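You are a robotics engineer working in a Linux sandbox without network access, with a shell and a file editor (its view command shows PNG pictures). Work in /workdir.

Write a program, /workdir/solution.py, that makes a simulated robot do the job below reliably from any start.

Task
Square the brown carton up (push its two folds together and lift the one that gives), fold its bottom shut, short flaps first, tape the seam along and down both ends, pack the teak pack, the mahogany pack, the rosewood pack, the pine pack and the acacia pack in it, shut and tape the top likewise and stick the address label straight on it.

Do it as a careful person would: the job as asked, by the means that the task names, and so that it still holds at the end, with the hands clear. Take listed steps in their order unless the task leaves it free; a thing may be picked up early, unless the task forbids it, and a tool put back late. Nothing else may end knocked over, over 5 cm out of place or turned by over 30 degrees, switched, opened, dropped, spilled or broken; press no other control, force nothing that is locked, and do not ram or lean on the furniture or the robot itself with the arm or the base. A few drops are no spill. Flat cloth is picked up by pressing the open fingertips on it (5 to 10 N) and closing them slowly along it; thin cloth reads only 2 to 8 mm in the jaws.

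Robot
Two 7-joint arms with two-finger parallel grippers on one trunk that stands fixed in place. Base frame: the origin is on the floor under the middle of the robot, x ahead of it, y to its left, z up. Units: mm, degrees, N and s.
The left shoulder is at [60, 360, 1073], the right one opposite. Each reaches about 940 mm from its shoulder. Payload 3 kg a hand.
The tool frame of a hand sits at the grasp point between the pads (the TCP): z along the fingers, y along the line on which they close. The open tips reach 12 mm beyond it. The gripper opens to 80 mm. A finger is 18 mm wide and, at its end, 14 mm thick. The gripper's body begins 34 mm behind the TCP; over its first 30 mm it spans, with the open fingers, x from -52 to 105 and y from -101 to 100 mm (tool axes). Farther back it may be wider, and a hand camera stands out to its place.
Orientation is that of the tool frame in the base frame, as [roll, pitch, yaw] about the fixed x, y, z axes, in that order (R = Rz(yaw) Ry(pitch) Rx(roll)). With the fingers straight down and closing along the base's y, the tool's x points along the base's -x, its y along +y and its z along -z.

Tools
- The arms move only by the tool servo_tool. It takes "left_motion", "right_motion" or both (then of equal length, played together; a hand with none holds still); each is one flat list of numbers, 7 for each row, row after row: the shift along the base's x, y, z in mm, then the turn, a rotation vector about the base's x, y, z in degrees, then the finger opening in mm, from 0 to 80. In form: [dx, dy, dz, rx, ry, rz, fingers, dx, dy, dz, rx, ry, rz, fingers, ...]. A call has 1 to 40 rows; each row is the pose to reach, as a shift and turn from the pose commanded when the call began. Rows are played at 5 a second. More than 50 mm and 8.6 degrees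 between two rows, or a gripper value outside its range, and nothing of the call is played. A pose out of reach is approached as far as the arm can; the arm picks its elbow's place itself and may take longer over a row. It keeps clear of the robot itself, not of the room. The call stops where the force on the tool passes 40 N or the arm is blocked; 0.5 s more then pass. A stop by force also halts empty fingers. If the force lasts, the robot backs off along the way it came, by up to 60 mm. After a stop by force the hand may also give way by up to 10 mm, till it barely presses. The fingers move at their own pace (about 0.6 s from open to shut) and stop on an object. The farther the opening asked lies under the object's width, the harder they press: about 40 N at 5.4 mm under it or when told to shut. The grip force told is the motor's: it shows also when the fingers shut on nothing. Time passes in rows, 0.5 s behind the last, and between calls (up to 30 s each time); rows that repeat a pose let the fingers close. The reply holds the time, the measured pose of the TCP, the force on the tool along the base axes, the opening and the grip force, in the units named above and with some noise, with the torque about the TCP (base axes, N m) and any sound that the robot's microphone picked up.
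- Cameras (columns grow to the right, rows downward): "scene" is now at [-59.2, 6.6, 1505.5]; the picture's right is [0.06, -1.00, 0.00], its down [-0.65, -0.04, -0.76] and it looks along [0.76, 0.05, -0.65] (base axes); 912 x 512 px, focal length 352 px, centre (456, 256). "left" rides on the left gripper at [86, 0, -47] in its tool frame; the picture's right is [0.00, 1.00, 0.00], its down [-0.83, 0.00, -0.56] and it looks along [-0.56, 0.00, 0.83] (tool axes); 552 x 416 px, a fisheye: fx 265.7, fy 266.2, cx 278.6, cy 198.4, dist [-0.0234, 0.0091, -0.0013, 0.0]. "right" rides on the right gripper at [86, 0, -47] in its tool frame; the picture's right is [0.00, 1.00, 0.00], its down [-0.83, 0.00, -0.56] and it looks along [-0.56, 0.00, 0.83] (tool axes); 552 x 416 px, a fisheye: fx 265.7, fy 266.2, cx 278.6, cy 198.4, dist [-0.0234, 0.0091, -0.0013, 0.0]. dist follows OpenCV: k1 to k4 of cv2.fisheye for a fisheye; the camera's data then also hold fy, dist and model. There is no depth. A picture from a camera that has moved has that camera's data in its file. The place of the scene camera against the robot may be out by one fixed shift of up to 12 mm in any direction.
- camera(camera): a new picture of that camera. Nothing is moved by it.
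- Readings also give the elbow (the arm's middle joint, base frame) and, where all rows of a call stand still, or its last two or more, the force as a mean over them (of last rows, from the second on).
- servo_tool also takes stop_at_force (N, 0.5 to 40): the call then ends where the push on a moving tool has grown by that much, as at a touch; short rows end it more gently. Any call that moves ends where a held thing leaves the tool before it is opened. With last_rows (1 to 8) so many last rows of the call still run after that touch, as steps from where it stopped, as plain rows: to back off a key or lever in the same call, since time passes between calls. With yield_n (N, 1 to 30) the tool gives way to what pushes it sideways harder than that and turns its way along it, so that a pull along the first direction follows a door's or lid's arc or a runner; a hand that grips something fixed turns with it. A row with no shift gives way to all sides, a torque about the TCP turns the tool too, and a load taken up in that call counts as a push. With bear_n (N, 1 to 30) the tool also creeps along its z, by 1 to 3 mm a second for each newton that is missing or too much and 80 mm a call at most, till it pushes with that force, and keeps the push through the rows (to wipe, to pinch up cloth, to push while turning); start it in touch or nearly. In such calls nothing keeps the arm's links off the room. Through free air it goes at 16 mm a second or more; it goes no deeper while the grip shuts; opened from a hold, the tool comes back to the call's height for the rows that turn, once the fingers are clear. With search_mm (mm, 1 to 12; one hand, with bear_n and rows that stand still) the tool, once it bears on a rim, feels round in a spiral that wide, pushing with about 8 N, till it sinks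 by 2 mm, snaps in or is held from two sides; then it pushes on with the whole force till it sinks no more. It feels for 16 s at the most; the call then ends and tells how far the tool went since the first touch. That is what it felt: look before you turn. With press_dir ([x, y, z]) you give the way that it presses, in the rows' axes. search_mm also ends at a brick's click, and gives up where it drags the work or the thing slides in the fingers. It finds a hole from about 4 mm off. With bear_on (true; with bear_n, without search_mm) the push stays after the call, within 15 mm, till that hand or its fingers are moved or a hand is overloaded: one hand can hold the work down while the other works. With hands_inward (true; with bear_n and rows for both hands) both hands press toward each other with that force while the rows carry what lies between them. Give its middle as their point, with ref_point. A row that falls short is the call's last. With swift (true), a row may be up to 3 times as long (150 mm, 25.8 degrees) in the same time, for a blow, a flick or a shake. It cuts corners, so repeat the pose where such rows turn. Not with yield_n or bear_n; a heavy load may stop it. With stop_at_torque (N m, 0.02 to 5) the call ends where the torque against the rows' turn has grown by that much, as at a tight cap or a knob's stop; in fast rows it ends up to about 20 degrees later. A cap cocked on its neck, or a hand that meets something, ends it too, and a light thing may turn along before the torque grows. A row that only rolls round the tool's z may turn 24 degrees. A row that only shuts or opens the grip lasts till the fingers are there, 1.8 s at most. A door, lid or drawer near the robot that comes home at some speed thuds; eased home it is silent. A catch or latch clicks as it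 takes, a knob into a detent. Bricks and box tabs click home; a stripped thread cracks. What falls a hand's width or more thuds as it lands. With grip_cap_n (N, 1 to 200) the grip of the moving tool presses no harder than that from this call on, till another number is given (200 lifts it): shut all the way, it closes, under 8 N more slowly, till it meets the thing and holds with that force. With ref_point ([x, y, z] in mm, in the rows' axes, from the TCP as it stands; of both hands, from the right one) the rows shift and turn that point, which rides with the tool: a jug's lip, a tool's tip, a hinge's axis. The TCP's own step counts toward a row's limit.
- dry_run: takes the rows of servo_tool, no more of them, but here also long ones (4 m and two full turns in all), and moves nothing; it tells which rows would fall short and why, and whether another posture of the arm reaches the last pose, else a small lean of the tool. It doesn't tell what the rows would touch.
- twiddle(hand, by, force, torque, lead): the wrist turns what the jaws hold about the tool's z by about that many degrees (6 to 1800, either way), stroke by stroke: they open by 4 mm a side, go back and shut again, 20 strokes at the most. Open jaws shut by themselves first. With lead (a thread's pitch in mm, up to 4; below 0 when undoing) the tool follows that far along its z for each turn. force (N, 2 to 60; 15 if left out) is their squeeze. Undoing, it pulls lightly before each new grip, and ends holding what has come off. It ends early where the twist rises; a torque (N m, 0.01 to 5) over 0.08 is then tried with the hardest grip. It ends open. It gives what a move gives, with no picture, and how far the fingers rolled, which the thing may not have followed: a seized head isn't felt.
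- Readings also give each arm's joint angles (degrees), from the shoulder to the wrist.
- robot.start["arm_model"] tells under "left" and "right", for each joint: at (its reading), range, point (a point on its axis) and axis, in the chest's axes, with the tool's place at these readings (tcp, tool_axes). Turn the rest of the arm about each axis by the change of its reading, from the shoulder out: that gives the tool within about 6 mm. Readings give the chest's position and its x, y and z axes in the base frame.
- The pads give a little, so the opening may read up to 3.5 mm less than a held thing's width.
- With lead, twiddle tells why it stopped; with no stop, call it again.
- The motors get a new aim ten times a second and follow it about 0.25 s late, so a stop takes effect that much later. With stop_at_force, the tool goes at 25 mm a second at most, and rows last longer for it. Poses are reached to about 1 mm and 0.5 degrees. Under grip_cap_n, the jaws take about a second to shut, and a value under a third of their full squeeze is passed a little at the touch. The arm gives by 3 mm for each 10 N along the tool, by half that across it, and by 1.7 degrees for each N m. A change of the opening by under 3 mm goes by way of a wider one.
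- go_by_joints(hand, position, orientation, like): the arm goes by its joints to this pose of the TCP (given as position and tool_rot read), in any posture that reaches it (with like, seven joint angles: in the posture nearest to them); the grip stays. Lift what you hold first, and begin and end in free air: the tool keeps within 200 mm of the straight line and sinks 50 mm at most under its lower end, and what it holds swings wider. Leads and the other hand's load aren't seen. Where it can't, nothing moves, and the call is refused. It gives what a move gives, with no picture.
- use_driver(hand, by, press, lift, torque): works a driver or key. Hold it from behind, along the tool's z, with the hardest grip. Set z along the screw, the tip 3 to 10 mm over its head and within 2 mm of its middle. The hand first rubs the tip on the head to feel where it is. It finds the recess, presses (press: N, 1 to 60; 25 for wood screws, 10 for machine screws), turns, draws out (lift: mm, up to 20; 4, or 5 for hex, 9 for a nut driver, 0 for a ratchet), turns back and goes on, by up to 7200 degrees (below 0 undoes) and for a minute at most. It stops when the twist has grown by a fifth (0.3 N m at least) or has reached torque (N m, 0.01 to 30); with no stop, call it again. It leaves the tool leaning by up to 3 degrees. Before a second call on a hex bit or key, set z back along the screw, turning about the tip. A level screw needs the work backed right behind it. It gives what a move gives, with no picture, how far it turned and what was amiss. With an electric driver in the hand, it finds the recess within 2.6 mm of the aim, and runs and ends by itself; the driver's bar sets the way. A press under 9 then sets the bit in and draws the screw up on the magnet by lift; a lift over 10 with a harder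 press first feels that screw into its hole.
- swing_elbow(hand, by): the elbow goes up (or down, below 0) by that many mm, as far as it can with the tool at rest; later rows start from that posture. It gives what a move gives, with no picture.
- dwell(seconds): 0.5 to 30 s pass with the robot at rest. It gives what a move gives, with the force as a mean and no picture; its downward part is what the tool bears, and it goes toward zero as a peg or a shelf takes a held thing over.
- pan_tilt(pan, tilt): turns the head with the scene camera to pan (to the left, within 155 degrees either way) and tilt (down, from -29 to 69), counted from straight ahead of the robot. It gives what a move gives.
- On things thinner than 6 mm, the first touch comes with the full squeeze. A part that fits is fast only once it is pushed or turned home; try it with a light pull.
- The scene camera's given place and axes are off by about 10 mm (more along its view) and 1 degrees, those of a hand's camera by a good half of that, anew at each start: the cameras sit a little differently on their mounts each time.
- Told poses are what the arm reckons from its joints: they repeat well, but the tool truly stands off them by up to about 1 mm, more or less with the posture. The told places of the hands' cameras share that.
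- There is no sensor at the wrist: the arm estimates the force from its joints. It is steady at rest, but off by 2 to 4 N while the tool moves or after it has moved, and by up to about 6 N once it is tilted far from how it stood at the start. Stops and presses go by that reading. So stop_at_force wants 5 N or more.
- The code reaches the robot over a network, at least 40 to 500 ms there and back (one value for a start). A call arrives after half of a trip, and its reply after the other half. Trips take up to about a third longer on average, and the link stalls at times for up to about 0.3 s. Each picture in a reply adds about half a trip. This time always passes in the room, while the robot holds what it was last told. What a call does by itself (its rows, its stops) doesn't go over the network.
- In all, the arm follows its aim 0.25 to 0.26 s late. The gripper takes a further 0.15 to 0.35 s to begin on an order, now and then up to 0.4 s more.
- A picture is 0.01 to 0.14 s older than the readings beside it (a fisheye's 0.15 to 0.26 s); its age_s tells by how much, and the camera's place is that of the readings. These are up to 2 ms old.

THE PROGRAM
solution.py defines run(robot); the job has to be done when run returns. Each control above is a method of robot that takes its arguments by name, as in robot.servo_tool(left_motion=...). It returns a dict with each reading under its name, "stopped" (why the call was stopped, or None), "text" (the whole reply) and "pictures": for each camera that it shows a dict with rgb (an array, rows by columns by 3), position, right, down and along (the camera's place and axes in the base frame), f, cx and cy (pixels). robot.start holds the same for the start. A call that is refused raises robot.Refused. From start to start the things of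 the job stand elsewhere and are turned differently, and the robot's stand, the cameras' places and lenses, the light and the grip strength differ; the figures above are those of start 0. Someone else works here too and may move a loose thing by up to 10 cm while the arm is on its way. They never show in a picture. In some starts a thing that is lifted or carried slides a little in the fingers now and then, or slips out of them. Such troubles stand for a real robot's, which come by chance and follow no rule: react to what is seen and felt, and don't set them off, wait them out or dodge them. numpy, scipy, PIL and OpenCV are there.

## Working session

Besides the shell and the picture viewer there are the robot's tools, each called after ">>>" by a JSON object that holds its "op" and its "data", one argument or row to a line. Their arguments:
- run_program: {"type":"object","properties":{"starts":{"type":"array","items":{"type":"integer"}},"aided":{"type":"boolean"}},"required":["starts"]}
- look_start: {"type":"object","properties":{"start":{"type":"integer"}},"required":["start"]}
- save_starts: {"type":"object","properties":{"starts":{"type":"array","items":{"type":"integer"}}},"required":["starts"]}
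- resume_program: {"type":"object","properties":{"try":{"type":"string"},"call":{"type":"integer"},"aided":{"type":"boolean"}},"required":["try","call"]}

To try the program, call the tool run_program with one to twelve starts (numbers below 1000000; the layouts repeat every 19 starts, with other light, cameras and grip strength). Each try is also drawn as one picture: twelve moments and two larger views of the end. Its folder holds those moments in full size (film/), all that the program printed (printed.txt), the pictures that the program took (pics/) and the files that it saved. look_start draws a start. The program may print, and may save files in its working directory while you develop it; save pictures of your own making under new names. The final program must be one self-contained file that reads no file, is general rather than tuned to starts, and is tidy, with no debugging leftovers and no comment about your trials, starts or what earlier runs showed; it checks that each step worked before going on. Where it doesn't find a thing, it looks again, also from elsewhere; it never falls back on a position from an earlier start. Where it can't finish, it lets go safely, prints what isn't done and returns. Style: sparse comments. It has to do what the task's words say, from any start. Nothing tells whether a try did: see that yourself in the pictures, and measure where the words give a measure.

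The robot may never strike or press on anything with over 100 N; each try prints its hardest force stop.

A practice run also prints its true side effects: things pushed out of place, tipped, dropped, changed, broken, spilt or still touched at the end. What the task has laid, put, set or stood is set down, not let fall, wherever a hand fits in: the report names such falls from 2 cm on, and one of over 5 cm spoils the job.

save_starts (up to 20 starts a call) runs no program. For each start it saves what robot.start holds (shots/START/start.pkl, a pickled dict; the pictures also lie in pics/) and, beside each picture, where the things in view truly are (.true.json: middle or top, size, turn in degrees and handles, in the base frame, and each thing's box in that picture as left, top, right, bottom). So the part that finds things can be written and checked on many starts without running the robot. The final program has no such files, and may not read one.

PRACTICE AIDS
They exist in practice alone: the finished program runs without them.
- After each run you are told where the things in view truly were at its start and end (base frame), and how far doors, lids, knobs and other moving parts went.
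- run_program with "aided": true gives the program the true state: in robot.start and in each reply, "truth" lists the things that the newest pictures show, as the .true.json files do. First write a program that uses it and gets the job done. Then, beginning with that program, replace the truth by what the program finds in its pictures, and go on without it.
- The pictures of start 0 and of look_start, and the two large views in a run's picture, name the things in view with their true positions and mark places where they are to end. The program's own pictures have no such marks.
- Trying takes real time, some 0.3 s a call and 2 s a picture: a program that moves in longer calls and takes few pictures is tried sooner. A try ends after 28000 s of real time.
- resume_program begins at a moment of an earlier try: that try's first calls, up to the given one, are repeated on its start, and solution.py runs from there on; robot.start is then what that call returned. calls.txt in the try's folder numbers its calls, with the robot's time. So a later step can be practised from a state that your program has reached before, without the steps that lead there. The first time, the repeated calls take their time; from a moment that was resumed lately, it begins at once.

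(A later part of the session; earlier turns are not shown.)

>>> {"op": "run_program", "data": {
  "starts": [533,534,535,537,538,540,542,544,545,547,548,549],
  "aided": false
}}

```text
start 533: the program ran to its end; ended at 1337 s after 765 calls; force stops 0; side effects: none; picture: runs/075_start533/film.png
truly, at the start (base frame, mm): brown carton middle [659.0, 211.0, 742.0], turned -75.0 degrees; teak pack middle [600.0, 557.0, 754.0], turned -100.0 degrees; brown carton inside top [616.0, 199.0, 828.0], turned -75.0 degrees; mahogany pack middle [616.0, 440.0, 754.0], turned 13.0 degrees; rosewood pack middle [752.0, 439.0, 754.0], turned -128.0 degrees; pine pack middle [943.0, 470.0, 754.0], turned -6.0 degrees; acacia pack middle [826.0, 591.0, 754.0], turned -131.0 degrees; address label middle [768.0, -362.0, 815.0], turned -61.0 degrees; brown carton back bottom flap middle [611.0, 23.0, 752.0], turned to 0.0 degrees (shut 90.0, open 0.0); brown carton right bottom flap middle [624.0, -10.0, 745.0], turned to -0.0 degrees (shut 90.0, open 0.0); brown carton front bottom flap middle [569.0, 187.0, 742.0], turned to 0.0 degrees (shut 90.0, open 0.0); brown carton left bottom flap middle [563.0, 222.0, 749.0], turned to 0.0 degrees (shut 90.0, open 0.0); brown carton back wall middle [702.0, 46.0, 752.0], turned to 178.0 degrees (shut 90.0, open 0.0)
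truly, at the end (base frame, mm): brown carton middle [674.0, -26.0, 792.0], turned -177.0 degrees; address label middle [644.0, 20.0, 845.0], turned 93.0 degrees
truly, parts that move: brown carton back bottom flap turns from 90 (shut) to 0 (open) degrees: 0 at the start, 0 to 90.3 on the way, 90 at the end; brown carton right bottom flap turns from 90 (shut) to 0 (open) degrees: -0 at the start, -0 to 154 on the way, 89.7 at the end; brown carton front bottom flap turns from 90 (shut) to 0 (open) degrees: 0 at the start, 0 to 90.3 on the way, 90 at the end; brown carton left bottom flap turns from 90 (shut) to 0 (open) degrees: 0 at the start, 0 to 151.1 on the way, 89.7 at the end; brown carton back wall turns from 90 (shut) to 0 (open) degrees: 178 at the start, 45.8 to 178 on the way, 90.7 at the end; brown carton back top flap turns from 90 (shut) to 0 (open) degrees: 0 at the start, -1.6 to 90.3 on the way, 90 at the end; brown carton left top flap turns from 90 (shut) to 0 (open) degrees: 0 at the start, -0.3 to 142 on the way, 89.9 at the end; brown carton left wall turns from 90 (shut) to 0 (open) degrees: 2 at the start, 2 to 134.2 on the way, 89.3 at the end
The carton is packed, taped and labelled.

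start 534: the program ran to its end; ended at 1328 s after 821 calls; force stops 0; side effects: none; picture: runs/075_start534/film.png
truly, at the start (base frame, mm): teak pack middle [594.0, 321.0, 754.0], turned 5.0 degrees; brown carton inside top [678.0, 131.0, 828.0], turned -96.0 degrees; mahogany pack middle [711.0, 325.0, 754.0], turned 96.0 degrees; rosewood pack middle [800.0, 383.0, 754.0], turned 102.0 degrees; pine pack middle [903.0, 399.0, 754.0], turned -100.0 degrees; acacia pack middle [626.0, 454.0, 754.0], turned 85.0 degrees; address label middle [669.0, -447.0, 815.0], turned -70.0 degrees; brown carton back bottom flap middle [611.0, -32.0, 752.0], turned to 0.0 degrees (shut 90.0, open 0.0); brown carton right bottom flap middle [611.0, -68.0, 745.0], turned to -0.0 degrees (shut 90.0, open 0.0); brown carton back wall middle [704.0, -42.0, 752.0], turned to 178.0 degrees (shut 90.0, open 0.0); brown carton front bottom flap middle [629.0, 137.0, 742.0], turned to 0.0 degrees (shut 90.0, open 0.0); brown carton left bottom flap middle [637.0, 171.0, 749.0], turned to 0.0 degrees (shut 90.0, open 0.0); brown carton back top flap middle [797.0, -53.0, 752.0], turned to 0.0 degrees (shut 90.0, open 0.0); red tape gun middle [748.0, -261.0, 769.0], turned 3.0 degrees; brown carton left wall middle [726.0, 161.0, 749.0], turned to 2.0 degrees (shut 90.0, open 0.0)
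truly, at the end (base frame, mm): brown carton middle [684.0, -77.0, 792.0], turned -176.0 degrees; address label middle [677.0, -35.0, 845.0], turned 94.0 degrees; label feeder middle [693.0, -439.0, 777.0], turned -70.0 degrees
truly, parts that move: brown carton back bottom flap turns from 90 (shut) to 0 (open) degrees: 0 at the start, 0 to 90.3 on the way, 90 at the end; brown carton right bottom flap turns from 90 (shut) to 0 (open) degrees: -0 at the start, -0 to 152.9 on the way, 89.7 at the end; brown carton back wall turns from 90 (shut) to 0 (open) degrees: 178 at the start, 45.9 to 178 on the way, 90.9 at the end; brown carton front bottom flap turns from 90 (shut) to 0 (open) degrees: 0 at the start, -0.1 to 90.3 on the way, 90 at the end; brown carton left bottom flap turns from 90 (shut) to 0 (open) degrees: 0 at the start, 0 to 153.3 on the way, 89.7 at the end; brown carton back top flap turns from 90 (shut) to 0 (open) degrees: 0 at the start, -1.5 to 90.3 on the way, 90.1 at the end; brown carton left wall turns from 90 (shut) to 0 (open) degrees: 2 at the start, 2 to 134.1 on the way, 89.1 at the end; brown carton right wall turns from 90 (shut) to 0 (open) degrees: 2 at the start, 2 to 134.1 on the way, 89.1 at the end
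t=962 #594 tape: stopped in row 7 (right hand): the held thing left the tool; the comma
The carton is packed, taped and labelled.

start 535: the program ran to its end; ended at 1526 s after 870 calls; force stops 1, the hardest at 40 N; side effects: none; picture: runs/075_start535/film.png
truly, at the start (base frame, mm): teak pack middle [639.0, 352.0, 754.0], turned -6.0 degrees; brown carton inside top [678.0, 110.0, 828.0], turned -94.0 degrees; mahogany pack middle [659.0, 476.0, 754.0], turned -8.0 degrees; rosewood pack middle [923.0, 191.0, 754.0], turned -125.0 degrees; pine pack middle [894.0, 432.0, 754.0], turned 85.0 degrees; acacia pack middle [755.0, 384.0, 754.0], turned 93.0 degrees; address label middle [638.0, -445.0, 815.0], turned -101.0 degrees; brown carton back bottom flap middle [616.0, -55.0, 752.0], turned to 0.0 degrees (shut 90.0, open 0.0); brown carton right bottom flap middle [617.0, -91.0, 745.0], turned to -0.0 degrees (shut 90.0, open 0.0); brown carton left bottom flap middle [635.0, 149.0, 749.0], turned to 0.0 degrees (shut 90.0, open 0.0); brown carton front bottom flap middle [629.0, 114.0, 742.0], turned to 0.0 degrees (shut 90.0, open 0.0); brown carton back wall middle [710.0, -62.0, 752.0], turned to 178.0 degrees (shut 90.0, open 0.0)
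truly, at the end (base frame, mm): brown carton middle [684.0, -107.0, 792.0], turned -176.0 degrees; address label middle [674.0, -63.0, 845.0], turned -86.0 degrees; label feeder middle [664.0, -450.0, 777.0], turned -101.0 degrees
truly, parts that move: brown carton back bottom flap turns from 90 (shut) to 0 (open) degrees: 0 at the start, 0 to 90.3 on the way, 90 at the end; brown carton right bottom flap turns from 90 (shut) to 0 (open) degrees: -0 at the start, -0 to 153.3 on the way, 89.7 at the end; brown carton left bottom flap turns from 90 (shut) to 0 (open) degrees: 0 at the start, 0 to 152.9 on the way, 89.7 at the end; brown carton front bottom flap turns from 90 (shut) to 0 (open) degrees: 0 at the start, -0.1 to 90.4 on the way, 90 at the end; brown carton back wall turns from 90 (shut) to 0 (open) degrees: 178 at the start, 46.1 to 178 on the way, 90.5 at the end; brown carton back top flap turns from 90 (shut) to 0 (open) degrees: 0 at the start, -1.5 to 90.3 on the way, 90 at the end; brown carton left wall turns from 90 (shut) to 0 (open) degrees: 2 at the start, 2 to 133.9 on the way, 89.5 at the end; brown carton left top flap turns from 90 (shut) to 0 (open) degrees: 0 at the start, -0.1 to 142 on the way, 89.9 at the end
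t=278 #143 tape: stopped in row 3 (right hand): the force on the tool passed its limit 
t=1176 #674 tape: the tape doesn't cover the seam and the end
The carton is packed, taped and labelled.

start 537: the program ran to its end; ended at 1574 s after 791 calls; force stops 0; side effects: none; picture: runs/075_start537/film.png
truly, at the start (base frame, mm): brown carton middle [730.0, 65.0, 742.0], turned -90.0 degrees; teak pack middle [605.0, 280.0, 754.0], turned -86.0 degrees; brown carton inside top [685.0, 65.0, 828.0], turned -90.0 degrees; mahogany pack middle [594.0, 399.0, 754.0], turned 38.0 degrees; rosewood pack middle [734.0, 265.0, 754.0], turned 15.0 degrees; pine pack middle [894.0, 352.0, 754.0], turned -127.0 degrees; acacia pack middle [697.0, 413.0, 754.0], turned -74.0 degrees; address label middle [725.0, -465.0, 815.0], turned -90.0 degrees; brown carton back bottom flap middle [636.0, -105.0, 752.0], turned to 0.0 degrees (shut 90.0, open 0.0); brown carton right bottom flap middle [640.0, -140.0, 745.0], turned to -0.0 degrees (shut 90.0, open 0.0); brown carton back wall middle [730.0, -105.0, 752.0], turned to 178.0 degrees (shut 90.0, open 0.0); brown carton front bottom flap middle [636.0, 65.0, 742.0], turned to 0.0 degrees (shut 90.0, open 0.0); red tape gun middle [744.0, -313.0, 769.0], turned 5.0 degrees; brown carton left bottom flap middle [640.0, 100.0, 749.0], turned to 0.0 degrees (shut 90.0, open 0.0); brown carton back top flap middle [824.0, -105.0, 752.0], turned to 0.0 degrees (shut 90.0, open 0.0); brown carton left wall middle [730.0, 100.0, 749.0], turned to 2.0 degrees (shut 90.0, open 0.0)
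truly, at the end (base frame, mm): brown carton middle [685.0, -106.0, 792.0], turned -176.0 degrees; address label middle [687.0, -61.0, 845.0], turned 94.0 degrees
truly, parts that move: brown carton back bottom flap turns from 90 (shut) to 0 (open) degrees: 0 at the start, 0 to 90.4 on the way, 90 at the end; brown carton right bottom flap turns from 90 (shut) to 0 (open) degrees: -0 at the start, -0 to 154.3 on the way, 89.7 at the end; brown carton back wall turns from 90 (shut) to 0 (open) degrees: 178 at the start, 45.8 to 178 on the way, 90.3 at the end; brown carton front bottom flap turns from 90 (shut) to 0 (open) degrees: 0 at the start, -0.1 to 90.4 on the way, 90 at the end; brown carton left bottom flap turns from 90 (shut) to 0 (open) degrees: 0 at the start, 0 to 154.1 on the way, 89.7 at the end; brown carton back top flap turns from 90 (shut) to 0 (open) degrees: 0 at the start, -2.1 to 90.3 on the way, 90.1 at the end; brown carton left wall turns from 90 (shut) to 0 (open) degrees: 2 at the start, 2 to 134.2 on the way, 89.7 at the end; brown carton right wall turns from 90 (shut) to 0 (open) degrees: 2 at the start, 2 to 91.7 on the way, 89.7 at the end
The carton is packed, taped and labelled.

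start 538: the program ran to its end; ended at 1329 s after 798 calls; force stops 1, the hardest at 40 N; side effects: none; picture: runs/075_start538/film.png
truly, at the start (base frame, mm): brown carton middle [730.0, 15.0, 742.0], turned -90.0 degrees; teak pack middle [581.0, 299.0, 754.0], turned 86.0 degrees; brown carton inside top [685.0, 15.0, 828.0], turned -90.0 degrees; mahogany pack middle [701.0, 301.0, 754.0], turned -25.0 degrees; rosewood pack middle [857.0, 191.0, 754.0], turned 138.0 degrees; pine pack middle [723.0, 445.0, 754.0], turned -167.0 degrees; acacia pack middle [824.0, 328.0, 754.0], turned 15.0 degrees; address label middle [725.0, -515.0, 815.0], turned -90.0 degrees; brown carton back bottom flap middle [636.0, -155.0, 752.0], turned to 0.0 degrees (shut 90.0, open 0.0); brown carton right bottom flap middle [640.0, -190.0, 745.0], turned to -0.0 degrees (shut 90.0, open 0.0); brown carton back wall middle [730.0, -155.0, 752.0], turned to 178.0 degrees (shut 90.0, open 0.0); brown carton front bottom flap middle [636.0, 15.0, 742.0], turned to 0.0 degrees (shut 90.0, open 0.0); brown carton left bottom flap middle [640.0, 50.0, 749.0], turned to 0.0 degrees (shut 90.0, open 0.0); brown carton back top flap middle [824.0, -155.0, 752.0], turned to 0.0 degrees (shut 90.0, open 0.0); brown carton left wall middle [730.0, 50.0, 749.0], turned to 2.0 degrees (shut 90.0, open 0.0); brown carton front top flap middle [824.0, 15.0, 742.0], turned to 0.0 degrees (shut 90.0, open 0.0)
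truly, at the end (base frame, mm): brown carton middle [685.0, -106.0, 792.0], turned -176.0 degrees; address label middle [686.0, -63.0, 845.0], turned 94.0 degrees
truly, parts that move: brown carton back bottom flap turns from 90 (shut) to 0 (open) degrees: 0 at the start, 0 to 90.4 on the way, 90 at the end; brown carton right bottom flap turns from 90 (shut) to 0 (open) degrees: -0 at the start, -0 to 154.7 on the way, 89.7 at the end; brown carton back wall turns from 90 (shut) to 0 (open) degrees: 178 at the start, 45.3 to 178 on the way, 90.4 at the end; brown carton front bottom flap turns from 90 (shut) to 0 (open) degrees: 0 at the start, -0.2 to 90.4 on the way, 90 at the end; brown carton left bottom flap turns from 90 (shut) to 0 (open) degrees: 0 at the start, 0 to 154.6 on the way, 89.7 at the end; brown carton back top flap turns from 90 (shut) to 0 (open) degrees: 0 at the start, -1.6 to 90.3 on the way, 90.1 at the end; brown carton left wall turns from 90 (shut) to 0 (open) degrees: 2 at the start, 2 to 134.7 on the way, 89.6 at the end; brown carton front top flap turns from 90 (shut) to 0 (open) degrees: 0 at the start, -0.2 to 90.3 on the way, 90.1 at the end
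t=1300 #779 tidy: stopped in row 5 (right hand): the force on the tool passed its limit 
The carton is packed, taped and labelled.

start 540: the program ran to its end; ended at 1602 s after 815 calls; force stops 0; side effects: none; picture: runs/075_start540/film.png
truly, at the start (base frame, mm): brown carton middle [675.0, 90.0, 742.0], turned -89.0 degrees; teak pack middle [782.0, 499.0, 754.0], turned -179.0 degrees; brown carton inside top [630.0, 90.0, 828.0], turned -89.0 degrees; mahogany pack middle [911.0, 298.0, 754.0], turned 170.0 degrees; rosewood pack middle [922.0, 152.0, 754.0], turned -118.0 degrees; pine pack middle [615.0, 455.0, 754.0], turned 81.0 degrees; acacia pack middle [727.0, 353.0, 754.0], turned 146.0 degrees; address label middle [691.0, -468.0, 815.0], turned -64.0 degrees; brown carton back bottom flap middle [584.0, -81.0, 752.0], turned to 0.0 degrees (shut 90.0, open 0.0); brown carton right bottom flap middle [589.0, -116.0, 745.0], turned to -0.0 degrees (shut 90.0, open 0.0); brown carton back wall middle [678.0, -79.0, 752.0], turned to 178.0 degrees (shut 90.0, open 0.0); brown carton back top flap middle [772.0, -78.0, 752.0], turned to 0.0 degrees (shut 90.0, open 0.0); brown carton front bottom flap middle [581.0, 89.0, 742.0], turned to 0.0 degrees (shut 90.0, open 0.0); red tape gun middle [785.0, -269.0, 769.0], turned -1.0 degrees; brown carton left bottom flap middle [584.0, 124.0, 749.0], turned to 0.0 degrees (shut 90.0, open 0.0); brown carton left wall middle [674.0, 126.0, 749.0], turned to 2.0 degrees (shut 90.0, open 0.0)
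truly, at the end (base frame, mm): brown carton middle [687.0, -105.0, 792.0], turned -176.0 degrees; address label middle [688.0, -58.0, 845.0], turned 95.0 degrees; label feeder middle [714.0, -456.0, 777.0], turned -64.0 degrees
truly, parts that move: brown carton back bottom flap turns from 90 (shut) to 0 (open) degrees: 0 at the start, 0 to 90.4 on the way, 90 at the end; brown carton right bottom flap turns from 90 (shut) to 0 (open) degrees: -0 at the start, -0 to 154.9 on the way, 89.7 at the end; brown carton back wall turns from 90 (shut) to 0 (open) degrees: 178 at the start, 45.5 to 178 on the way, 90.9 at the end; brown carton back top flap turns from 90 (shut) to 0 (open) degrees: 0 at the start, -1.5 to 90.3 on the way, 90.1 at the end; brown carton front bottom flap turns from 90 (shut) to 0 (open) degrees: 0 at the start, -0.2 to 90.4 on the way, 90 at the end; brown carton left bottom flap turns from 90 (shut) to 0 (open) degrees: 0 at the start, 0 to 153.7 on the way, 89.7 at the end; brown carton left wall turns from 90 (shut) to 0 (open) degrees: 2 at the start, 2 to 134.5 on the way, 89.1 at the end; brown carton left top flap turns from 90 (shut) to 0 (open) degrees: 0 at the start, -0.2 to 142 on the way, 89.8 at the end
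The carton is packed, taped and labelled.

start 542: the program ran to its end; ended at 1454 s after 860 calls; force stops 0; side effects: none; picture: runs/075_start542/film.png
truly, at the start (base frame, mm): brown carton middle [659.0, 54.0, 742.0], turned -85.0 degrees; teak pack middle [621.0, 258.0, 754.0], turned 57.0 degrees; brown carton inside top [615.0, 50.0, 828.0], turned -85.0 degrees; mahogany pack middle [859.0, 233.0, 754.0], turned 117.0 degrees; rosewood pack middle [889.0, 369.0, 754.0], turned 131.0 degrees; pine pack middle [882.0, -46.0, 754.0], turned 58.0 degrees; acacia pack middle [605.0, 427.0, 754.0], turned 75.0 degrees; address label middle [688.0, -508.0, 815.0], turned -82.0 degrees; brown carton back bottom flap middle [580.0, -123.0, 752.0], turned to 0.0 degrees (shut 90.0, open 0.0); brown carton right bottom flap middle [587.0, -158.0, 745.0], turned to -0.0 degrees (shut 90.0, open 0.0); brown carton left bottom flap middle [567.0, 82.0, 749.0], turned to 0.0 degrees (shut 90.0, open 0.0); brown carton front bottom flap middle [566.0, 46.0, 742.0], turned to 0.0 degrees (shut 90.0, open 0.0); brown carton back wall middle [673.0, -115.0, 752.0], turned to 178.0 degrees (shut 90.0, open 0.0); brown carton left wall middle [656.0, 89.0, 749.0], turned to 2.0 degrees (shut 90.0, open 0.0); brown carton left top flap middle [746.0, 96.0, 749.0], turned to 0.0 degrees (shut 90.0, open 0.0); brown carton back top flap middle [767.0, -108.0, 752.0], turned to 0.0 degrees (shut 90.0, open 0.0)
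truly, at the end (base frame, mm): brown carton middle [683.0, -106.0, 792.0], turned -177.0 degrees; address label middle [682.0, -62.0, 845.0], turned 94.0 degrees; label feeder middle [714.0, -504.0, 777.0], turned -82.0 degrees
truly, parts that move: brown carton back bottom flap turns from 90 (shut) to 0 (open) degrees: 0 at the start, 0 to 90.4 on the way, 90 at the end; brown carton right bottom flap turns from 90 (shut) to 0 (open) degrees: -0 at the start, -0 to 149.4 on the way, 89.7 at the end; brown carton left bottom flap turns from 90 (shut) to 0 (open) degrees: 0 at the start, 0 to 155.8 on the way, 89.7 at the end; brown carton front bottom flap turns from 90 (shut) to 0 (open) degrees: 0 at the start, -0.5 to 90.4 on the way, 90 at the end; brown carton back wall turns from 90 (shut) to 0 (open) degrees: 178 at the start, 46.3 to 178 on the way, 90.8 at the end; brown carton left wall turns from 90 (shut) to 0 (open) degrees: 2 at the start, 2 to 133.7 on the way, 89.2 at the end; brown carton left top flap turns from 90 (shut) to 0 (open) degrees: 0 at the start, -0.2 to 142 on the way, 89.9 at the end; brown carton back top flap turns from 90 (shut) to 0 (open) degrees: 0 at the start, -1.5 to 90.3 on the way, 90.1 at the end
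The carton is packed, taped and labelled.

start 544: the program ran to its end; ended at 1573 s after 833 calls; force stops 0; side effects: none; picture: runs/075_start544/film.png
truly, at the start (base frame, mm): brown carton middle [679.0, 92.0, 742.0], turned -92.0 degrees; teak pack middle [598.0, 352.0, 754.0], turned 39.0 degrees; brown carton inside top [634.0, 93.0, 828.0], turned -92.0 degrees; mahogany pack middle [794.0, 278.0, 754.0], turned -109.0 degrees; rosewood pack middle [913.0, 333.0, 754.0], turned 4.0 degrees; pine pack middle [878.0, 498.0, 754.0], turned 132.0 degrees; acacia pack middle [626.0, 533.0, 754.0], turned -96.0 degrees; address label middle [746.0, -459.0, 815.0], turned -83.0 degrees; brown carton back wall middle [674.0, -78.0, 752.0], turned to 178.0 degrees (shut 90.0, open 0.0); brown carton back bottom flap middle [580.0, -75.0, 752.0], turned to 0.0 degrees (shut 90.0, open 0.0); brown carton back top flap middle [768.0, -81.0, 752.0], turned to 0.0 degrees (shut 90.0, open 0.0); brown carton left wall middle [680.0, 127.0, 749.0], turned to 2.0 degrees (shut 90.0, open 0.0); brown carton front bottom flap middle [585.0, 94.0, 742.0], turned to 0.0 degrees (shut 90.0, open 0.0); brown carton front top flap middle [773.0, 89.0, 742.0], turned to 0.0 degrees (shut 90.0, open 0.0); brown carton left bottom flap middle [590.0, 129.0, 749.0], turned to 0.0 degrees (shut 90.0, open 0.0); brown carton left top flap middle [770.0, 124.0, 749.0], turned to 0.0 degrees (shut 90.0, open 0.0)
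truly, at the end (base frame, mm): brown carton middle [684.0, -105.0, 792.0], turned -176.0 degrees; address label middle [687.0, -61.0, 845.0], turned 94.0 degrees
truly, parts that move: brown carton back wall turns from 90 (shut) to 0 (open) degrees: 178 at the start, 45 to 178 on the way, 90.1 at the end; brown carton back bottom flap turns from 90 (shut) to 0 (open) degrees: 0 at the start, 0 to 90.4 on the way, 90 at the end; brown carton back top flap turns from 90 (shut) to 0 (open) degrees: 0 at the start, -1.5 to 90.3 on the way, 90.1 at the end; brown carton left wall turns from 90 (shut) to 0 (open) degrees: 2 at the start, 2 to 135 on the way, 89.9 at the end; brown carton front bottom flap turns from 90 (shut) to 0 (open) degrees: 0 at the start, -0.3 to 90.5 on the way, 90 at the end; brown carton front top flap turns from 90 (shut) to 0 (open) degrees: 0 at the start, -0.7 to 90.3 on the way, 90.1 at the end; brown carton left bottom flap turns from 90 (shut) to 0 (open) degrees: 0 at the start, 0 to 154.5 on the way, 89.7 at the end; brown carton left top flap turns from 90 (shut) to 0 (open) degrees: 0 at the start, -0.1 to 142 on the way, 89.9 at the end
t=755 #398 pack: stopped in row 1 (left hand): the force on the tool changed by as much
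The carton is packed, taped and labelled.

start 545: the program ran to its end; ended at 1402 s after 871 calls; force stops 0; side effects: none; picture: runs/075_start545/film.png
truly, at the start (base frame, mm): teak pack middle [592.0, 481.0, 754.0], turned 45.0 degrees; brown carton inside top [685.0, 215.0, 828.0], turned -90.0 degrees; mahogany pack middle [929.0, 425.0, 754.0], turned -86.0 degrees; rosewood pack middle [718.0, 420.0, 754.0], turned 122.0 degrees; pine pack middle [942.0, 312.0, 754.0], turned -87.0 degrees; acacia pack middle [678.0, 602.0, 754.0], turned -125.0 degrees; address label middle [725.0, -315.0, 815.0], turned -90.0 degrees; brown carton back bottom flap middle [636.0, 45.0, 752.0], turned to 0.0 degrees (shut 90.0, open 0.0); brown carton right bottom flap middle [640.0, 10.0, 745.0], turned to -0.0 degrees (shut 90.0, open 0.0); brown carton left bottom flap middle [640.0, 250.0, 749.0], turned to 0.0 degrees (shut 90.0, open 0.0); brown carton back wall middle [730.0, 45.0, 752.0], turned to 178.0 degrees (shut 90.0, open 0.0); brown carton front bottom flap middle [636.0, 215.0, 742.0], turned to 0.0 degrees (shut 90.0, open 0.0); red tape gun middle [744.0, -163.0, 769.0], turned 5.0 degrees; brown carton left wall middle [730.0, 250.0, 749.0], turned to 2.0 degrees (shut 90.0, open 0.0); brown carton back top flap middle [824.0, 45.0, 752.0], turned to 0.0 degrees (shut 90.0, open 0.0)
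truly, at the end (base frame, mm): brown carton middle [680.0, -27.0, 792.0], turned -176.0 degrees; address label middle [640.0, 14.0, 845.0], turned -86.0 degrees
truly, parts that move: brown carton back bottom flap turns from 90 (shut) to 0 (open) degrees: 0 at the start, 0 to 90.3 on the way, 90 at the end; brown carton right bottom flap turns from 90 (shut) to 0 (open) degrees: -0 at the start, -0 to 155.6 on the way, 89.7 at the end; brown carton left bottom flap turns from 90 (shut) to 0 (open) degrees: 0 at the start, 0 to 150.7 on the way, 89.7 at the end; brown carton back wall turns from 90 (shut) to 0 (open) degrees: 178 at the start, 45.9 to 178 on the way, 90.6 at the end; brown carton front bottom flap turns from 90 (shut) to 0 (open) degrees: 0 at the start, -0.1 to 90.4 on the way, 90 at the end; brown carton left wall turns from 90 (shut) to 0 (open) degrees: 2 at the start, 2 to 134.1 on the way, 89.4 at the end; brown carton back top flap turns from 90 (shut) to 0 (open) degrees: 0 at the start, -1.5 to 90.3 on the way, 90.1 at the end; brown carton left top flap turns from 90 (shut) to 0 (open) degrees: 0 at the start, -0.2 to 142 on the way, 89.9 at the end
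t=734 #452 pack: stopped in row 4 (left hand): the held thing left the tool; the comman
The carton is packed, taped and labelled.

start 547: the program ran to its end; ended at 1436 s after 908 calls; force stops 0; side effects: none; picture: runs/075_start547/film.png
truly, at the start (base frame, mm): brown carton middle [667.0, 157.0, 742.0], turned -83.0 degrees; teak pack middle [632.0, 587.0, 754.0], turned -43.0 degrees; brown carton inside top [623.0, 152.0, 828.0], turned -83.0 degrees; mahogany pack middle [608.0, 383.0, 754.0], turned 141.0 degrees; rosewood pack middle [722.0, 421.0, 754.0], turned 78.0 degrees; pine pack middle [825.0, 380.0, 754.0], turned -109.0 degrees; acacia pack middle [893.0, 241.0, 754.0], turned -54.0 degrees; address label middle [661.0, -381.0, 815.0], turned -128.0 degrees; brown carton back bottom flap middle [595.0, -23.0, 752.0], turned to 0.0 degrees (shut 90.0, open 0.0); brown carton back wall middle [688.0, -11.0, 752.0], turned to 178.0 degrees (shut 90.0, open 0.0); brown carton front bottom flap middle [574.0, 146.0, 742.0], turned to 0.0 degrees (shut 90.0, open 0.0); brown carton left bottom flap middle [574.0, 181.0, 749.0], turned to 0.0 degrees (shut 90.0, open 0.0); brown carton left wall middle [663.0, 192.0, 749.0], turned to 2.0 degrees (shut 90.0, open 0.0); brown carton back top flap middle [781.0, 0.0, 752.0], turned to 0.0 degrees (shut 90.0, open 0.0); brown carton front top flap middle [760.0, 169.0, 742.0], turned to 0.0 degrees (shut 90.0, open 0.0)
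truly, at the end (base frame, mm): brown carton middle [687.0, -107.0, 792.0], turned -177.0 degrees; address label middle [675.0, -64.0, 845.0], turned -88.0 degrees; label feeder middle [682.0, -396.0, 777.0], turned -128.0 degrees
truly, parts that move: brown carton back bottom flap turns from 90 (shut) to 0 (open) degrees: 0 at the start, 0 to 90.4 on the way, 90 at the end; brown carton back wall turns from 90 (shut) to 0 (open) degrees: 178 at the start, 45.4 to 178 on the way, 90.6 at the end; brown carton front bottom flap turns from 90 (shut) to 0 (open) degrees: 0 at the start, -0.2 to 90.4 on the way, 90 at the end; brown carton left bottom flap turns from 90 (shut) to 0 (open) degrees: 0 at the start, 0 to 152.3 on the way, 89.7 at the end; brown carton left wall turns from 90 (shut) to 0 (open) degrees: 2 at the start, 2 to 134.6 on the way, 89.4 at the end; brown carton back top flap turns from 90 (shut) to 0 (open) degrees: 0 at the start, -1.5 to 90.3 on the way, 90.1 at the end; brown carton front top flap turns from 90 (shut) to 0 (open) degrees: 0 at the start, -0.5 to 90.3 on the way, 90.1 at the end; brown carton left top flap turns from 90 (shut) to 0 (open) degrees: 0 at the start, -0.2 to 142 on the way, 89.8 at the end
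t=323 #171 tape: stopped in row 2 (right hand): the held thing left the tool; the comma
t=749 #473 pack: stopped in row 4 (left hand): the held thing left the tool; the comman
t=826 #531 pack: stopped in row 10 (left hand): the held thing left the tool; the comma
The carton is packed, taped and labelled.

start 548: the program ran to its end; ended at 1362 s after 818 calls; force stops 0; side effects: none; picture: runs/075_start548/film.png
truly, at the start (base frame, mm): teak pack middle [574.0, 236.0, 754.0], turned 117.0 degrees; brown carton inside top [634.0, 38.0, 828.0], turned -99.0 degrees; mahogany pack middle [697.0, 392.0, 754.0], turned 100.0 degrees; rosewood pack middle [833.0, 373.0, 754.0], turned -97.0 degrees; pine pack middle [895.0, 67.0, 754.0], turned 66.0 degrees; acacia pack middle [685.0, 233.0, 754.0], turned -108.0 degrees; address label middle [848.0, -537.0, 815.0], turned -100.0 degrees; brown carton back bottom flap middle [559.0, -122.0, 752.0], turned to 0.0 degrees (shut 90.0, open 0.0); brown carton back wall middle [651.0, -137.0, 752.0], turned to 178.0 degrees (shut 90.0, open 0.0); brown carton back top flap middle [744.0, -151.0, 752.0], turned to 0.0 degrees (shut 90.0, open 0.0); brown carton front bottom flap middle [585.0, 46.0, 742.0], turned to 0.0 degrees (shut 90.0, open 0.0); brown carton left bottom flap middle [595.0, 80.0, 749.0], turned to 0.0 degrees (shut 90.0, open 0.0); red tape gun middle [746.0, -345.0, 769.0], turned -10.0 degrees; brown carton left wall middle [684.0, 66.0, 749.0], turned to 2.0 degrees (shut 90.0, open 0.0); brown carton front top flap middle [771.0, 16.0, 742.0], turned to 0.0 degrees (shut 90.0, open 0.0); brown carton left top flap middle [772.0, 52.0, 749.0], turned to 0.0 degrees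 (shut 90.0, open 0.0)
truly, at the end (base frame, mm): brown carton middle [691.0, -106.0, 792.0], turned -176.0 degrees; address label middle [678.0, -64.0, 845.0], turned -86.0 degrees
truly, parts that move: brown carton back bottom flap turns from 90 (shut) to 0 (open) degrees: 0 at the start, 0 to 90.3 on the way, 90 at the end; brown carton back wall turns from 90 (shut) to 0 (open) degrees: 178 at the start, 45.5 to 178 on the way, 90.4 at the end; brown carton back top flap turns from 90 (shut) to 0 (open) degrees: 0 at the start, -1.9 to 90.3 on the way, 90.1 at the end; brown carton front bottom flap turns from 90 (shut) to 0 (open) degrees: 0 at the start, -0.1 to 90.4 on the way, 90 at the end; brown carton left bottom flap turns from 90 (shut) to 0 (open) degrees: 0 at the start, 0 to 152.3 on the way, 89.7 at the end; brown carton left wall turns from 90 (shut) to 0 (open) degrees: 2 at the start, 2 to 134.5 on the way, 89.6 at the end; brown carton front top flap turns from 90 (shut) to 0 (open) degrees: 0 at the start, -0.6 to 90.3 on the way, 90.1 at the end; brown carton left top flap turns from 90 (shut) to 0 (open) degrees: 0 at the start, -0.2 to 142 on the way, 89.9 at the end
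The carton is packed, taped and labelled.

start 549: the program ran to its end; ended at 1399 s after 792 calls; force stops 0; side effects: none; picture: runs/075_start549/film.png
truly, at the start (base frame, mm): brown carton middle [730.0, 15.0, 742.0], turned -90.0 degrees; teak pack middle [595.0, 256.0, 754.0], turned 167.0 degrees; brown carton inside top [685.0, 15.0, 828.0], turned -90.0 degrees; mahogany pack middle [921.0, 215.0, 754.0], turned -13.0 degrees; rosewood pack middle [780.0, 193.0, 754.0], turned -85.0 degrees; pine pack middle [834.0, 353.0, 754.0], turned 69.0 degrees; acacia pack middle [650.0, 412.0, 754.0], turned -142.0 degrees; address label middle [725.0, -515.0, 815.0], turned -90.0 degrees; brown carton back bottom flap middle [636.0, -155.0, 752.0], turned to 0.0 degrees (shut 90.0, open 0.0); brown carton right bottom flap middle [640.0, -190.0, 745.0], turned to -0.0 degrees (shut 90.0, open 0.0); brown carton front bottom flap middle [636.0, 15.0, 742.0], turned to 0.0 degrees (shut 90.0, open 0.0); brown carton back wall middle [730.0, -155.0, 752.0], turned to 178.0 degrees (shut 90.0, open 0.0); brown carton left bottom flap middle [640.0, 50.0, 749.0], turned to 0.0 degrees (shut 90.0, open 0.0); brown carton left wall middle [730.0, 50.0, 749.0], turned to 2.0 degrees (shut 90.0, open 0.0); brown carton back top flap middle [824.0, -155.0, 752.0], turned to 0.0 degrees (shut 90.0, open 0.0); red tape gun middle [744.0, -363.0, 769.0], turned 5.0 degrees
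truly, at the end (base frame, mm): brown carton middle [687.0, -106.0, 792.0], turned -176.0 degrees; address label middle [688.0, -61.0, 845.0], turned 94.0 degrees
truly, parts that move: brown carton back bottom flap turns from 90 (shut) to 0 (open) degrees: 0 at the start, 0 to 90.4 on the way, 90 at the end; brown carton right bottom flap turns from 90 (shut) to 0 (open) degrees: -0 at the start, -0 to 154.8 on the way, 89.7 at the end; brown carton front bottom flap turns from 90 (shut) to 0 (open) degrees: 0 at the start, -0.2 to 90.4 on the way, 90 at the end; brown carton back wall turns from 90 (shut) to 0 (open) degrees: 178 at the start, 45.3 to 178 on the way, 90.6 at the end; brown carton left bottom flap turns from 90 (shut) to 0 (open) degrees: 0 at the start, 0 to 153.2 on the way, 89.7 at the end; brown carton left wall turns from 90 (shut) to 0 (open) degrees: 2 at the start, 2 to 134.7 on the way, 89.4 at the end; brown carton back top flap turns from 90 (shut) to 0 (open) degrees: 0 at the start, -1.5 to 90.3 on the way, 90 at the end; brown carton left top flap turns from 90 (shut) to 0 (open) degrees: 0 at the start, -0.2 to 142 on the way, 89.9 at the end
The carton is packed, taped and labelled.
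```

```bash
cd /workdir; cp dev/p1.py dev/p1.b8; cp dev/p2.py dev/p2.b8; cp dev/p3.py dev/p3.b8; ls runs/075_start535 | head -30; ls runs/075_start535/film; cat dev/lg.sh
```

```text
004s.pkl
006l.pkl
007r.pkl
009l.pkl
010r.pkl
012l.pkl
013r.pkl
015l.pkl
016r.pkl
018l.pkl
019r.pkl
021l.pkl
022r.pkl
026l.pkl
027r.pkl
041l.pkl
042r.pkl
064l.pkl
065r.pkl
084l.pkl
085r.pkl
101l.pkl
102r.pkl
118l.pkl
119r.pkl
131l.pkl
132r.pkl
136r.pkl
155l.pkl
156r.pkl
00_0s.png
01_50s.png
02_107s.png
03_172s.png
04_246s.png
05_378s.png
06_524s.png
07_798s.png
08_932s.png
09_1090s.png
10_1344s.png
11_1526s.png
#!/bin/bash
# lg.sh run from-call to-call : compact log without transit moves
awk -v a=$2 -v b=$3 '/^#/{n=substr($1,2)+0} /^STEP/{n=$NF+0} /^  pic/{n=substr($2,1,3)+0} n>=a&&n<=b' /workdir/runs/$1/log.txt | grep -vE "^#[0-9]+ t=[0-9]+ (locate|see_box|survey|withdraw|take_stock)[^|]*\|" | sed -E 's/ q\[[^]]*\]//g; s/<[a-z_]+:[0-9]+//; s/\[ +/[/g; s/ +/ /g; s/\. / /g; s/\.\]/]/g' | awk '!(/^ pic/ && p){print} {p=/^ pic/}' | cut -c1-${4:-200}
```

View /workdir/runs/075_start535/film.png

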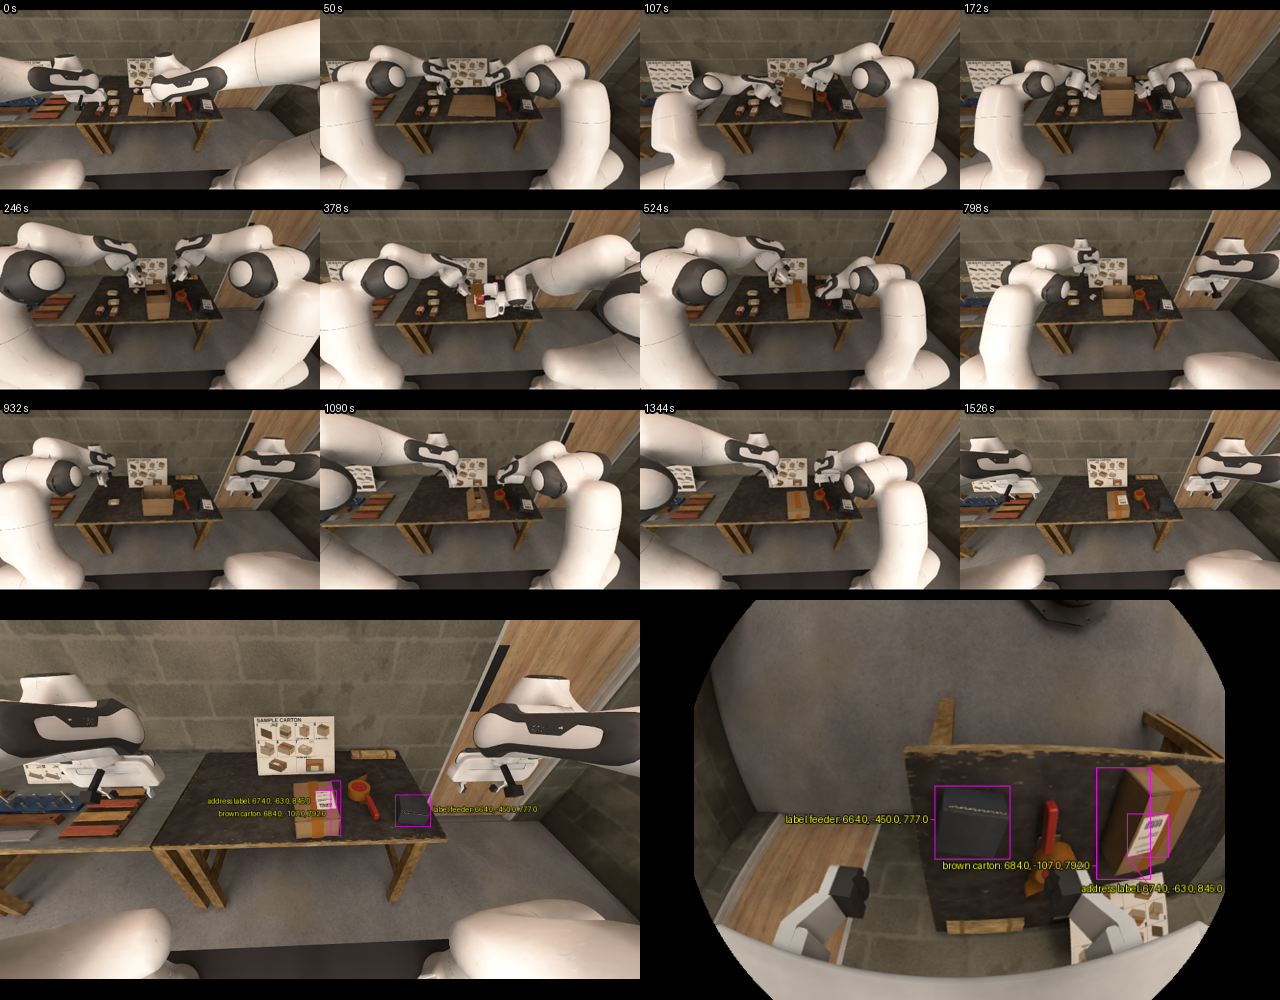

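```bash
cd /workdir/dev; ./lg.sh 075_start535 133 160 170; echo ------; ./lg.sh 075_start535 640 715 170
```

```text
 pic 136r locate:681 
 find tape gun/lying x1 score 0.89 fit 0.89 [766.9 -266.1] 7.1
#137 t=270 slide_gun:983 | r [728 -270 950] g[-0.6 0.1 -0.4] F[-0 1 -3] 79.6/0
#138 t=271 slide_gun:983 | r [801 -252 950] g[-0.2 0.3 -0.3] F[-0 -1 -2] 36.4/0
#140 t=273 slide_gun:983 | r [800 -252 866] g[-0.5 -0.1 0 ] F[-0 -0 0] 36.4/0
#141 t=275 slide_gun:984 | r [800 -253 816] g[-0.5 -0.4 1 ] F[-0 1 0] 36.4/0
#142 t=277 bear:1086 | r [801 -251 806] g[-0.4 0.8 3.9] F[-4 2 8] 36.4/0
 !! stopped in row 3 (right hand): the force on the tool passed its limit at 40 N (the readings are from after the stop); the commanded pose is now the measured one ['sto
#143 t=278 slide_gun:986 | r [806 -249 806] g[0 0 0] F[-2 -0 1] 36.4/0
TROUBLE Trouble('stopped in row 3 (right hand): the force on the tool passed its limit at 40 N (the readings are from after the stop); the commanded pose is now the measu
STEP tape (True,) call 149
#152 t=293 see_carton:694 | l [584 153 1087] g[-1.2 0.1 1 ] F[0 0 -1] 79.6/0 | r [584 -188 1086] g[-1.8 -1 -0.1] F[0 -1 -1] 80.0/0
 pic 155l see_carton:695 
 find box/3 x2 score 0.61 fit 0.63 [673.7 -17.3] 2.9
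 pic 160r locate:681 
 find tape gun/lying x1 score 0.87 fit 0.89 [770.3 -264.8] 7.2
------
#641 t=1105 tape:1140 | l [581 -28 974] g[-0.7 -0.7 0.4] F[2 0 0] 80.0/0
#643 t=1107 tape:1140 | l [581 -27 929] g[-1.1 0.1 0.8] F[1 -1 1] 80.0/0
#644 t=1109 tape:1141 | l [581 -28 871] g[-0.4 -1.2 4.4] F[0 -1 8] 79.6/0
#645 t=1111 tape:1142 | l [581 -28 859] g[-0.3 -1.5 6.8] F[4 -2 12] 78.8/0
#646 t=1115 tape:1144 | r [762 -11 1065] g[-2.5 -0.5 -0.7] F[-2 -3 -8] 22.0/36
#647 t=1116 tape:1145 | r [763 -12 1049] g[-2.3 -1.1 -0.8] F[-3 1 -4] 22.0/36
#648 t=1118 bear:1086 | r [762 -11 1041] g[-2.9 -0.1 6.6] F[-1 -2 10] 22.0/36 heard: rip
#649 t=1120 bear:1086 | r [762 -11 1041] g[-2.9 -0.1 4 ] F[-2 -1 6] 22.0/36
#650 t=1123 lay_strip:1098 | r [660 -20 1041] g[-2.2 -0.3 4.4] F[1 -0 7] 22.0/36 heard: rip, rip
#651 t=1129 lay_strip:1100 | l [680 40 868] g[-0.6 -0.5 1.8] F[1 0 0] 60.0/0
#652 t=1131 lay_strip:1102 | l [680 41 860] g[-0.5 -0.1 7 ] F[-4 1 12] 60.0/1
#653 t=1132 bear:1086 | r [660 -20 1041] g[-2.4 -0.4 4.4] F[0 -2 8] 22.0/36
#654 t=1136 lay_strip:1104 | r [557 -29 1040] g[-2.5 -0.6 3.3] F[-2 -1 4] 22.0/36 heard: rip, rip
#655 t=1140 lay_strip:1107 | r [355 -47 866] g[-2.5 -0.5 -1 ] F[-2 -2 -4] 22.0/36
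#656 t=1141 bear:1086 | r [360 -46 866] g[-2.9 -0.2 -1.1] F[-4 0 -5] 22.0/36
#657 t=1144 lay_strip:1110 | r [360 -47 828] g[-2.5 -0.3 -1.1] F[-4 -2 -3] 22.0/36
#658 t=1146 lay_strip:1112 | r [424 -41 933] g[-2.2 -0.6 -0.6] F[-2 -1 -5] 22.0/36
#659 t=1148 lay_strip:1115 | r [442 -40 944] g[-2.6 -0.5 -0.9] F[-2 -0 -6] 22.0/36
#660 t=1149 lay_strip:1115 | r [451 -38 947] g[-3 -0.3 -0.8] F[-5 -1 -3] 22.0/36 heard: snap
#661 t=1152 lay_strip:1118 | r [598 -136 1074] g[-2.5 -0.7 -0.7] F[-3 -0 -4] 22.0/36
#662 t=1156 tape:1149 | r [647 -329 859] g[-3 -0.5 -1.1] F[-1 -0 -4] 22.0/36
#663 t=1158 tape:1150 | l [680 40 974] g[-0.6 -0.7 0.8] F[1 -1 -0] 60.0/0
#664 t=1160 tape:1151 | r [745 -275 818] g[-2.1 0.1 -1 ] F[-2 0 -5] 22.0/36
#665 t=1162 put_gun:1014 | r [745 -276 784] g[-2 -0.6 -1 ] F[0 -0 -3] 22.0/36
#666 t=1164 put_gun:1016 | r [745 -276 769] g[-2 -1 -0.6] F[1 -1 -3] 22.0/36
#667 t=1165 put_gun:1017 | r [745 -275 770] g[-2 0.1 0.2] F[1 1 0] 50.0/0
#668 t=1166 put_gun:1019 | r [745 -276 829] g[-2.1 -0.6 -0.9] F[-0 -0 -1] 50.0/0
#669 t=1167 taped:1160 | l [680 40 974] g[-0.7 -0.9 1 ] F[-0 -1 0] 60.0/0 | r [744 -275 952] g[-2.9 -0.4 -1.7] F[-0 1 -0] 50.0/0
#671 t=1174 taped:1160 | l [430 469 1101] g[-0.1 -0.9 1 ] F[0 -1 -1] 80.0/0 | r [516 -34 998] g[-1.9 0.2 -1 ] F[-1 0 -2] 80.0/0
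 pic 674r taped:1161 
TROUBLE Trouble("the tape doesn't cover the seam and the end")
STEP tape (True,) call 678
#681 t=1188 see_carton:694 | l [587 151 1086] g[-0.7 -0.6 0.8] F[0 0 -1] 80.0/0 | r [585 -190 1085] g[-2.4 -0.9 -0.3] F[-0 0 0] 80.0/0
 pic 684l see_carton:695 
 find box/3 x2 score 0.84 fit 0.87 [675.4 -18.4] 4.9
 pic 689r locate:681 
 find tape gun/lying x1 score 0.89 fit 0.88 [784.3 -252.6] 6.7
#690 t=1198 grip_gun:1005 | r [743 -258 949] g[-1.4 0 -1.1] F[2 0 -2] 80.0/0
#691 t=1199 grip_gun:1005 | r [747 -274 950] g[-1.9 0.2 -0.3] F[-0 1 -2] 50.0/0
#693 t=1201 grip_gun:1005 | r [747 -274 814] g[-1.8 -0.4 -0.1] F[-1 -0 0] 50.0/0
#694 t=1204 grip_gun:1006 | r [746 -274 770] g[-2.2 -0.1 0.6] F[-0 0 2] 50.0/0
#695 t=1206 grip_gun:1007 | r [746 -274 770] g[-2.1 -0.3 0.7] F[-2 -2 3] 22.0/36
#696 t=1208 tape:1138 | r [746 -274 828] g[-2.1 -0.4 -0.7] F[-2 -1 -6] 22.0/36
#697 t=1210 tape:1139 | r [648 -329 858] g[-2.1 -0.2 -1.5] F[1 -1 -3] 22.0/36
#699 t=1214 tape:1140 | l [580 -27 974] g[-0.9 -0.7 0.4] F[1 -2 -0] 80.0/0
#701 t=1216 tape:1140 | l [581 -27 928] g[-0.6 -0.7 -0.2] F[1 -3 -0] 80.0/0
#702 t=1218 tape:1141 | l [581 -27 867] g[-0.5 -0.5 0.5] F[1 -0 -1] 80.0/0
#703 t=1220 tape:1142 | l [581 -27 858] g[-0.1 -0.1 5.9] F[0 1 9] 80.0/0
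#704 t=1224 tape:1144 | r [762 -11 1065] g[-2.1 -0.5 -0.9] F[-2 -1 -6] 22.0/36
#705 t=1225 tape:1145 | r [762 -11 1049] g[-2.3 0.1 -0.6] F[-1 -1 -4] 22.0/36
#706 t=1228 bear:1086 | r [763 -11 1040] g[-1.7 -0.2 6 ] F[-1 -3 8] 22.0/36 heard: rip
#707 t=1229 bear:1086 | r [763 -11 1040] g[-1.7 -0.3 4 ] F[-0 -3 5] 22.0/36
#708 t=1232 lay_strip:1098 | r [660 -20 1040] g[-1.7 -0.2 4 ] F[2 0 5] 22.0/36 heard: rip, rip
#709 t=1238 lay_strip:1100 | l [679 41 866] g[-1 -0.3 0 ] F[1 -2 -1] 60.0/0
#710 t=1240 lay_strip:1102 | l [679 41 860] g[-1.1 -0.2 7 ] F[-3 1 14] 60.0/1
#711 t=1241 bear:1086 | r [660 -20 1040] g[-1.8 -0.2 3.9] F[-1 -0 6] 22.0/36
#712 t=1244 lay_strip:1104 | r [555 -28 1035] g[-3.7 0.4 -0.9] F[-5 -1 -1] 22.0/36 heard: rip, rip
#713 t=1248 lay_strip:1107 | r [355 -46 866] g[-2.8 -0.1 -1.1] F[-2 -2 -4] 22.0/36
#714 t=1249 bear:1086 | r [361 -45 866] g[-2.3 -0 -1 ] F[-1 -2 -6] 22.0/36
#715 t=1251 bear:1086 | r [361 -45 866] g[-3.5 -0.5 -1.2] F[-4 -3 -5] 22.0/36 heard: rip
```

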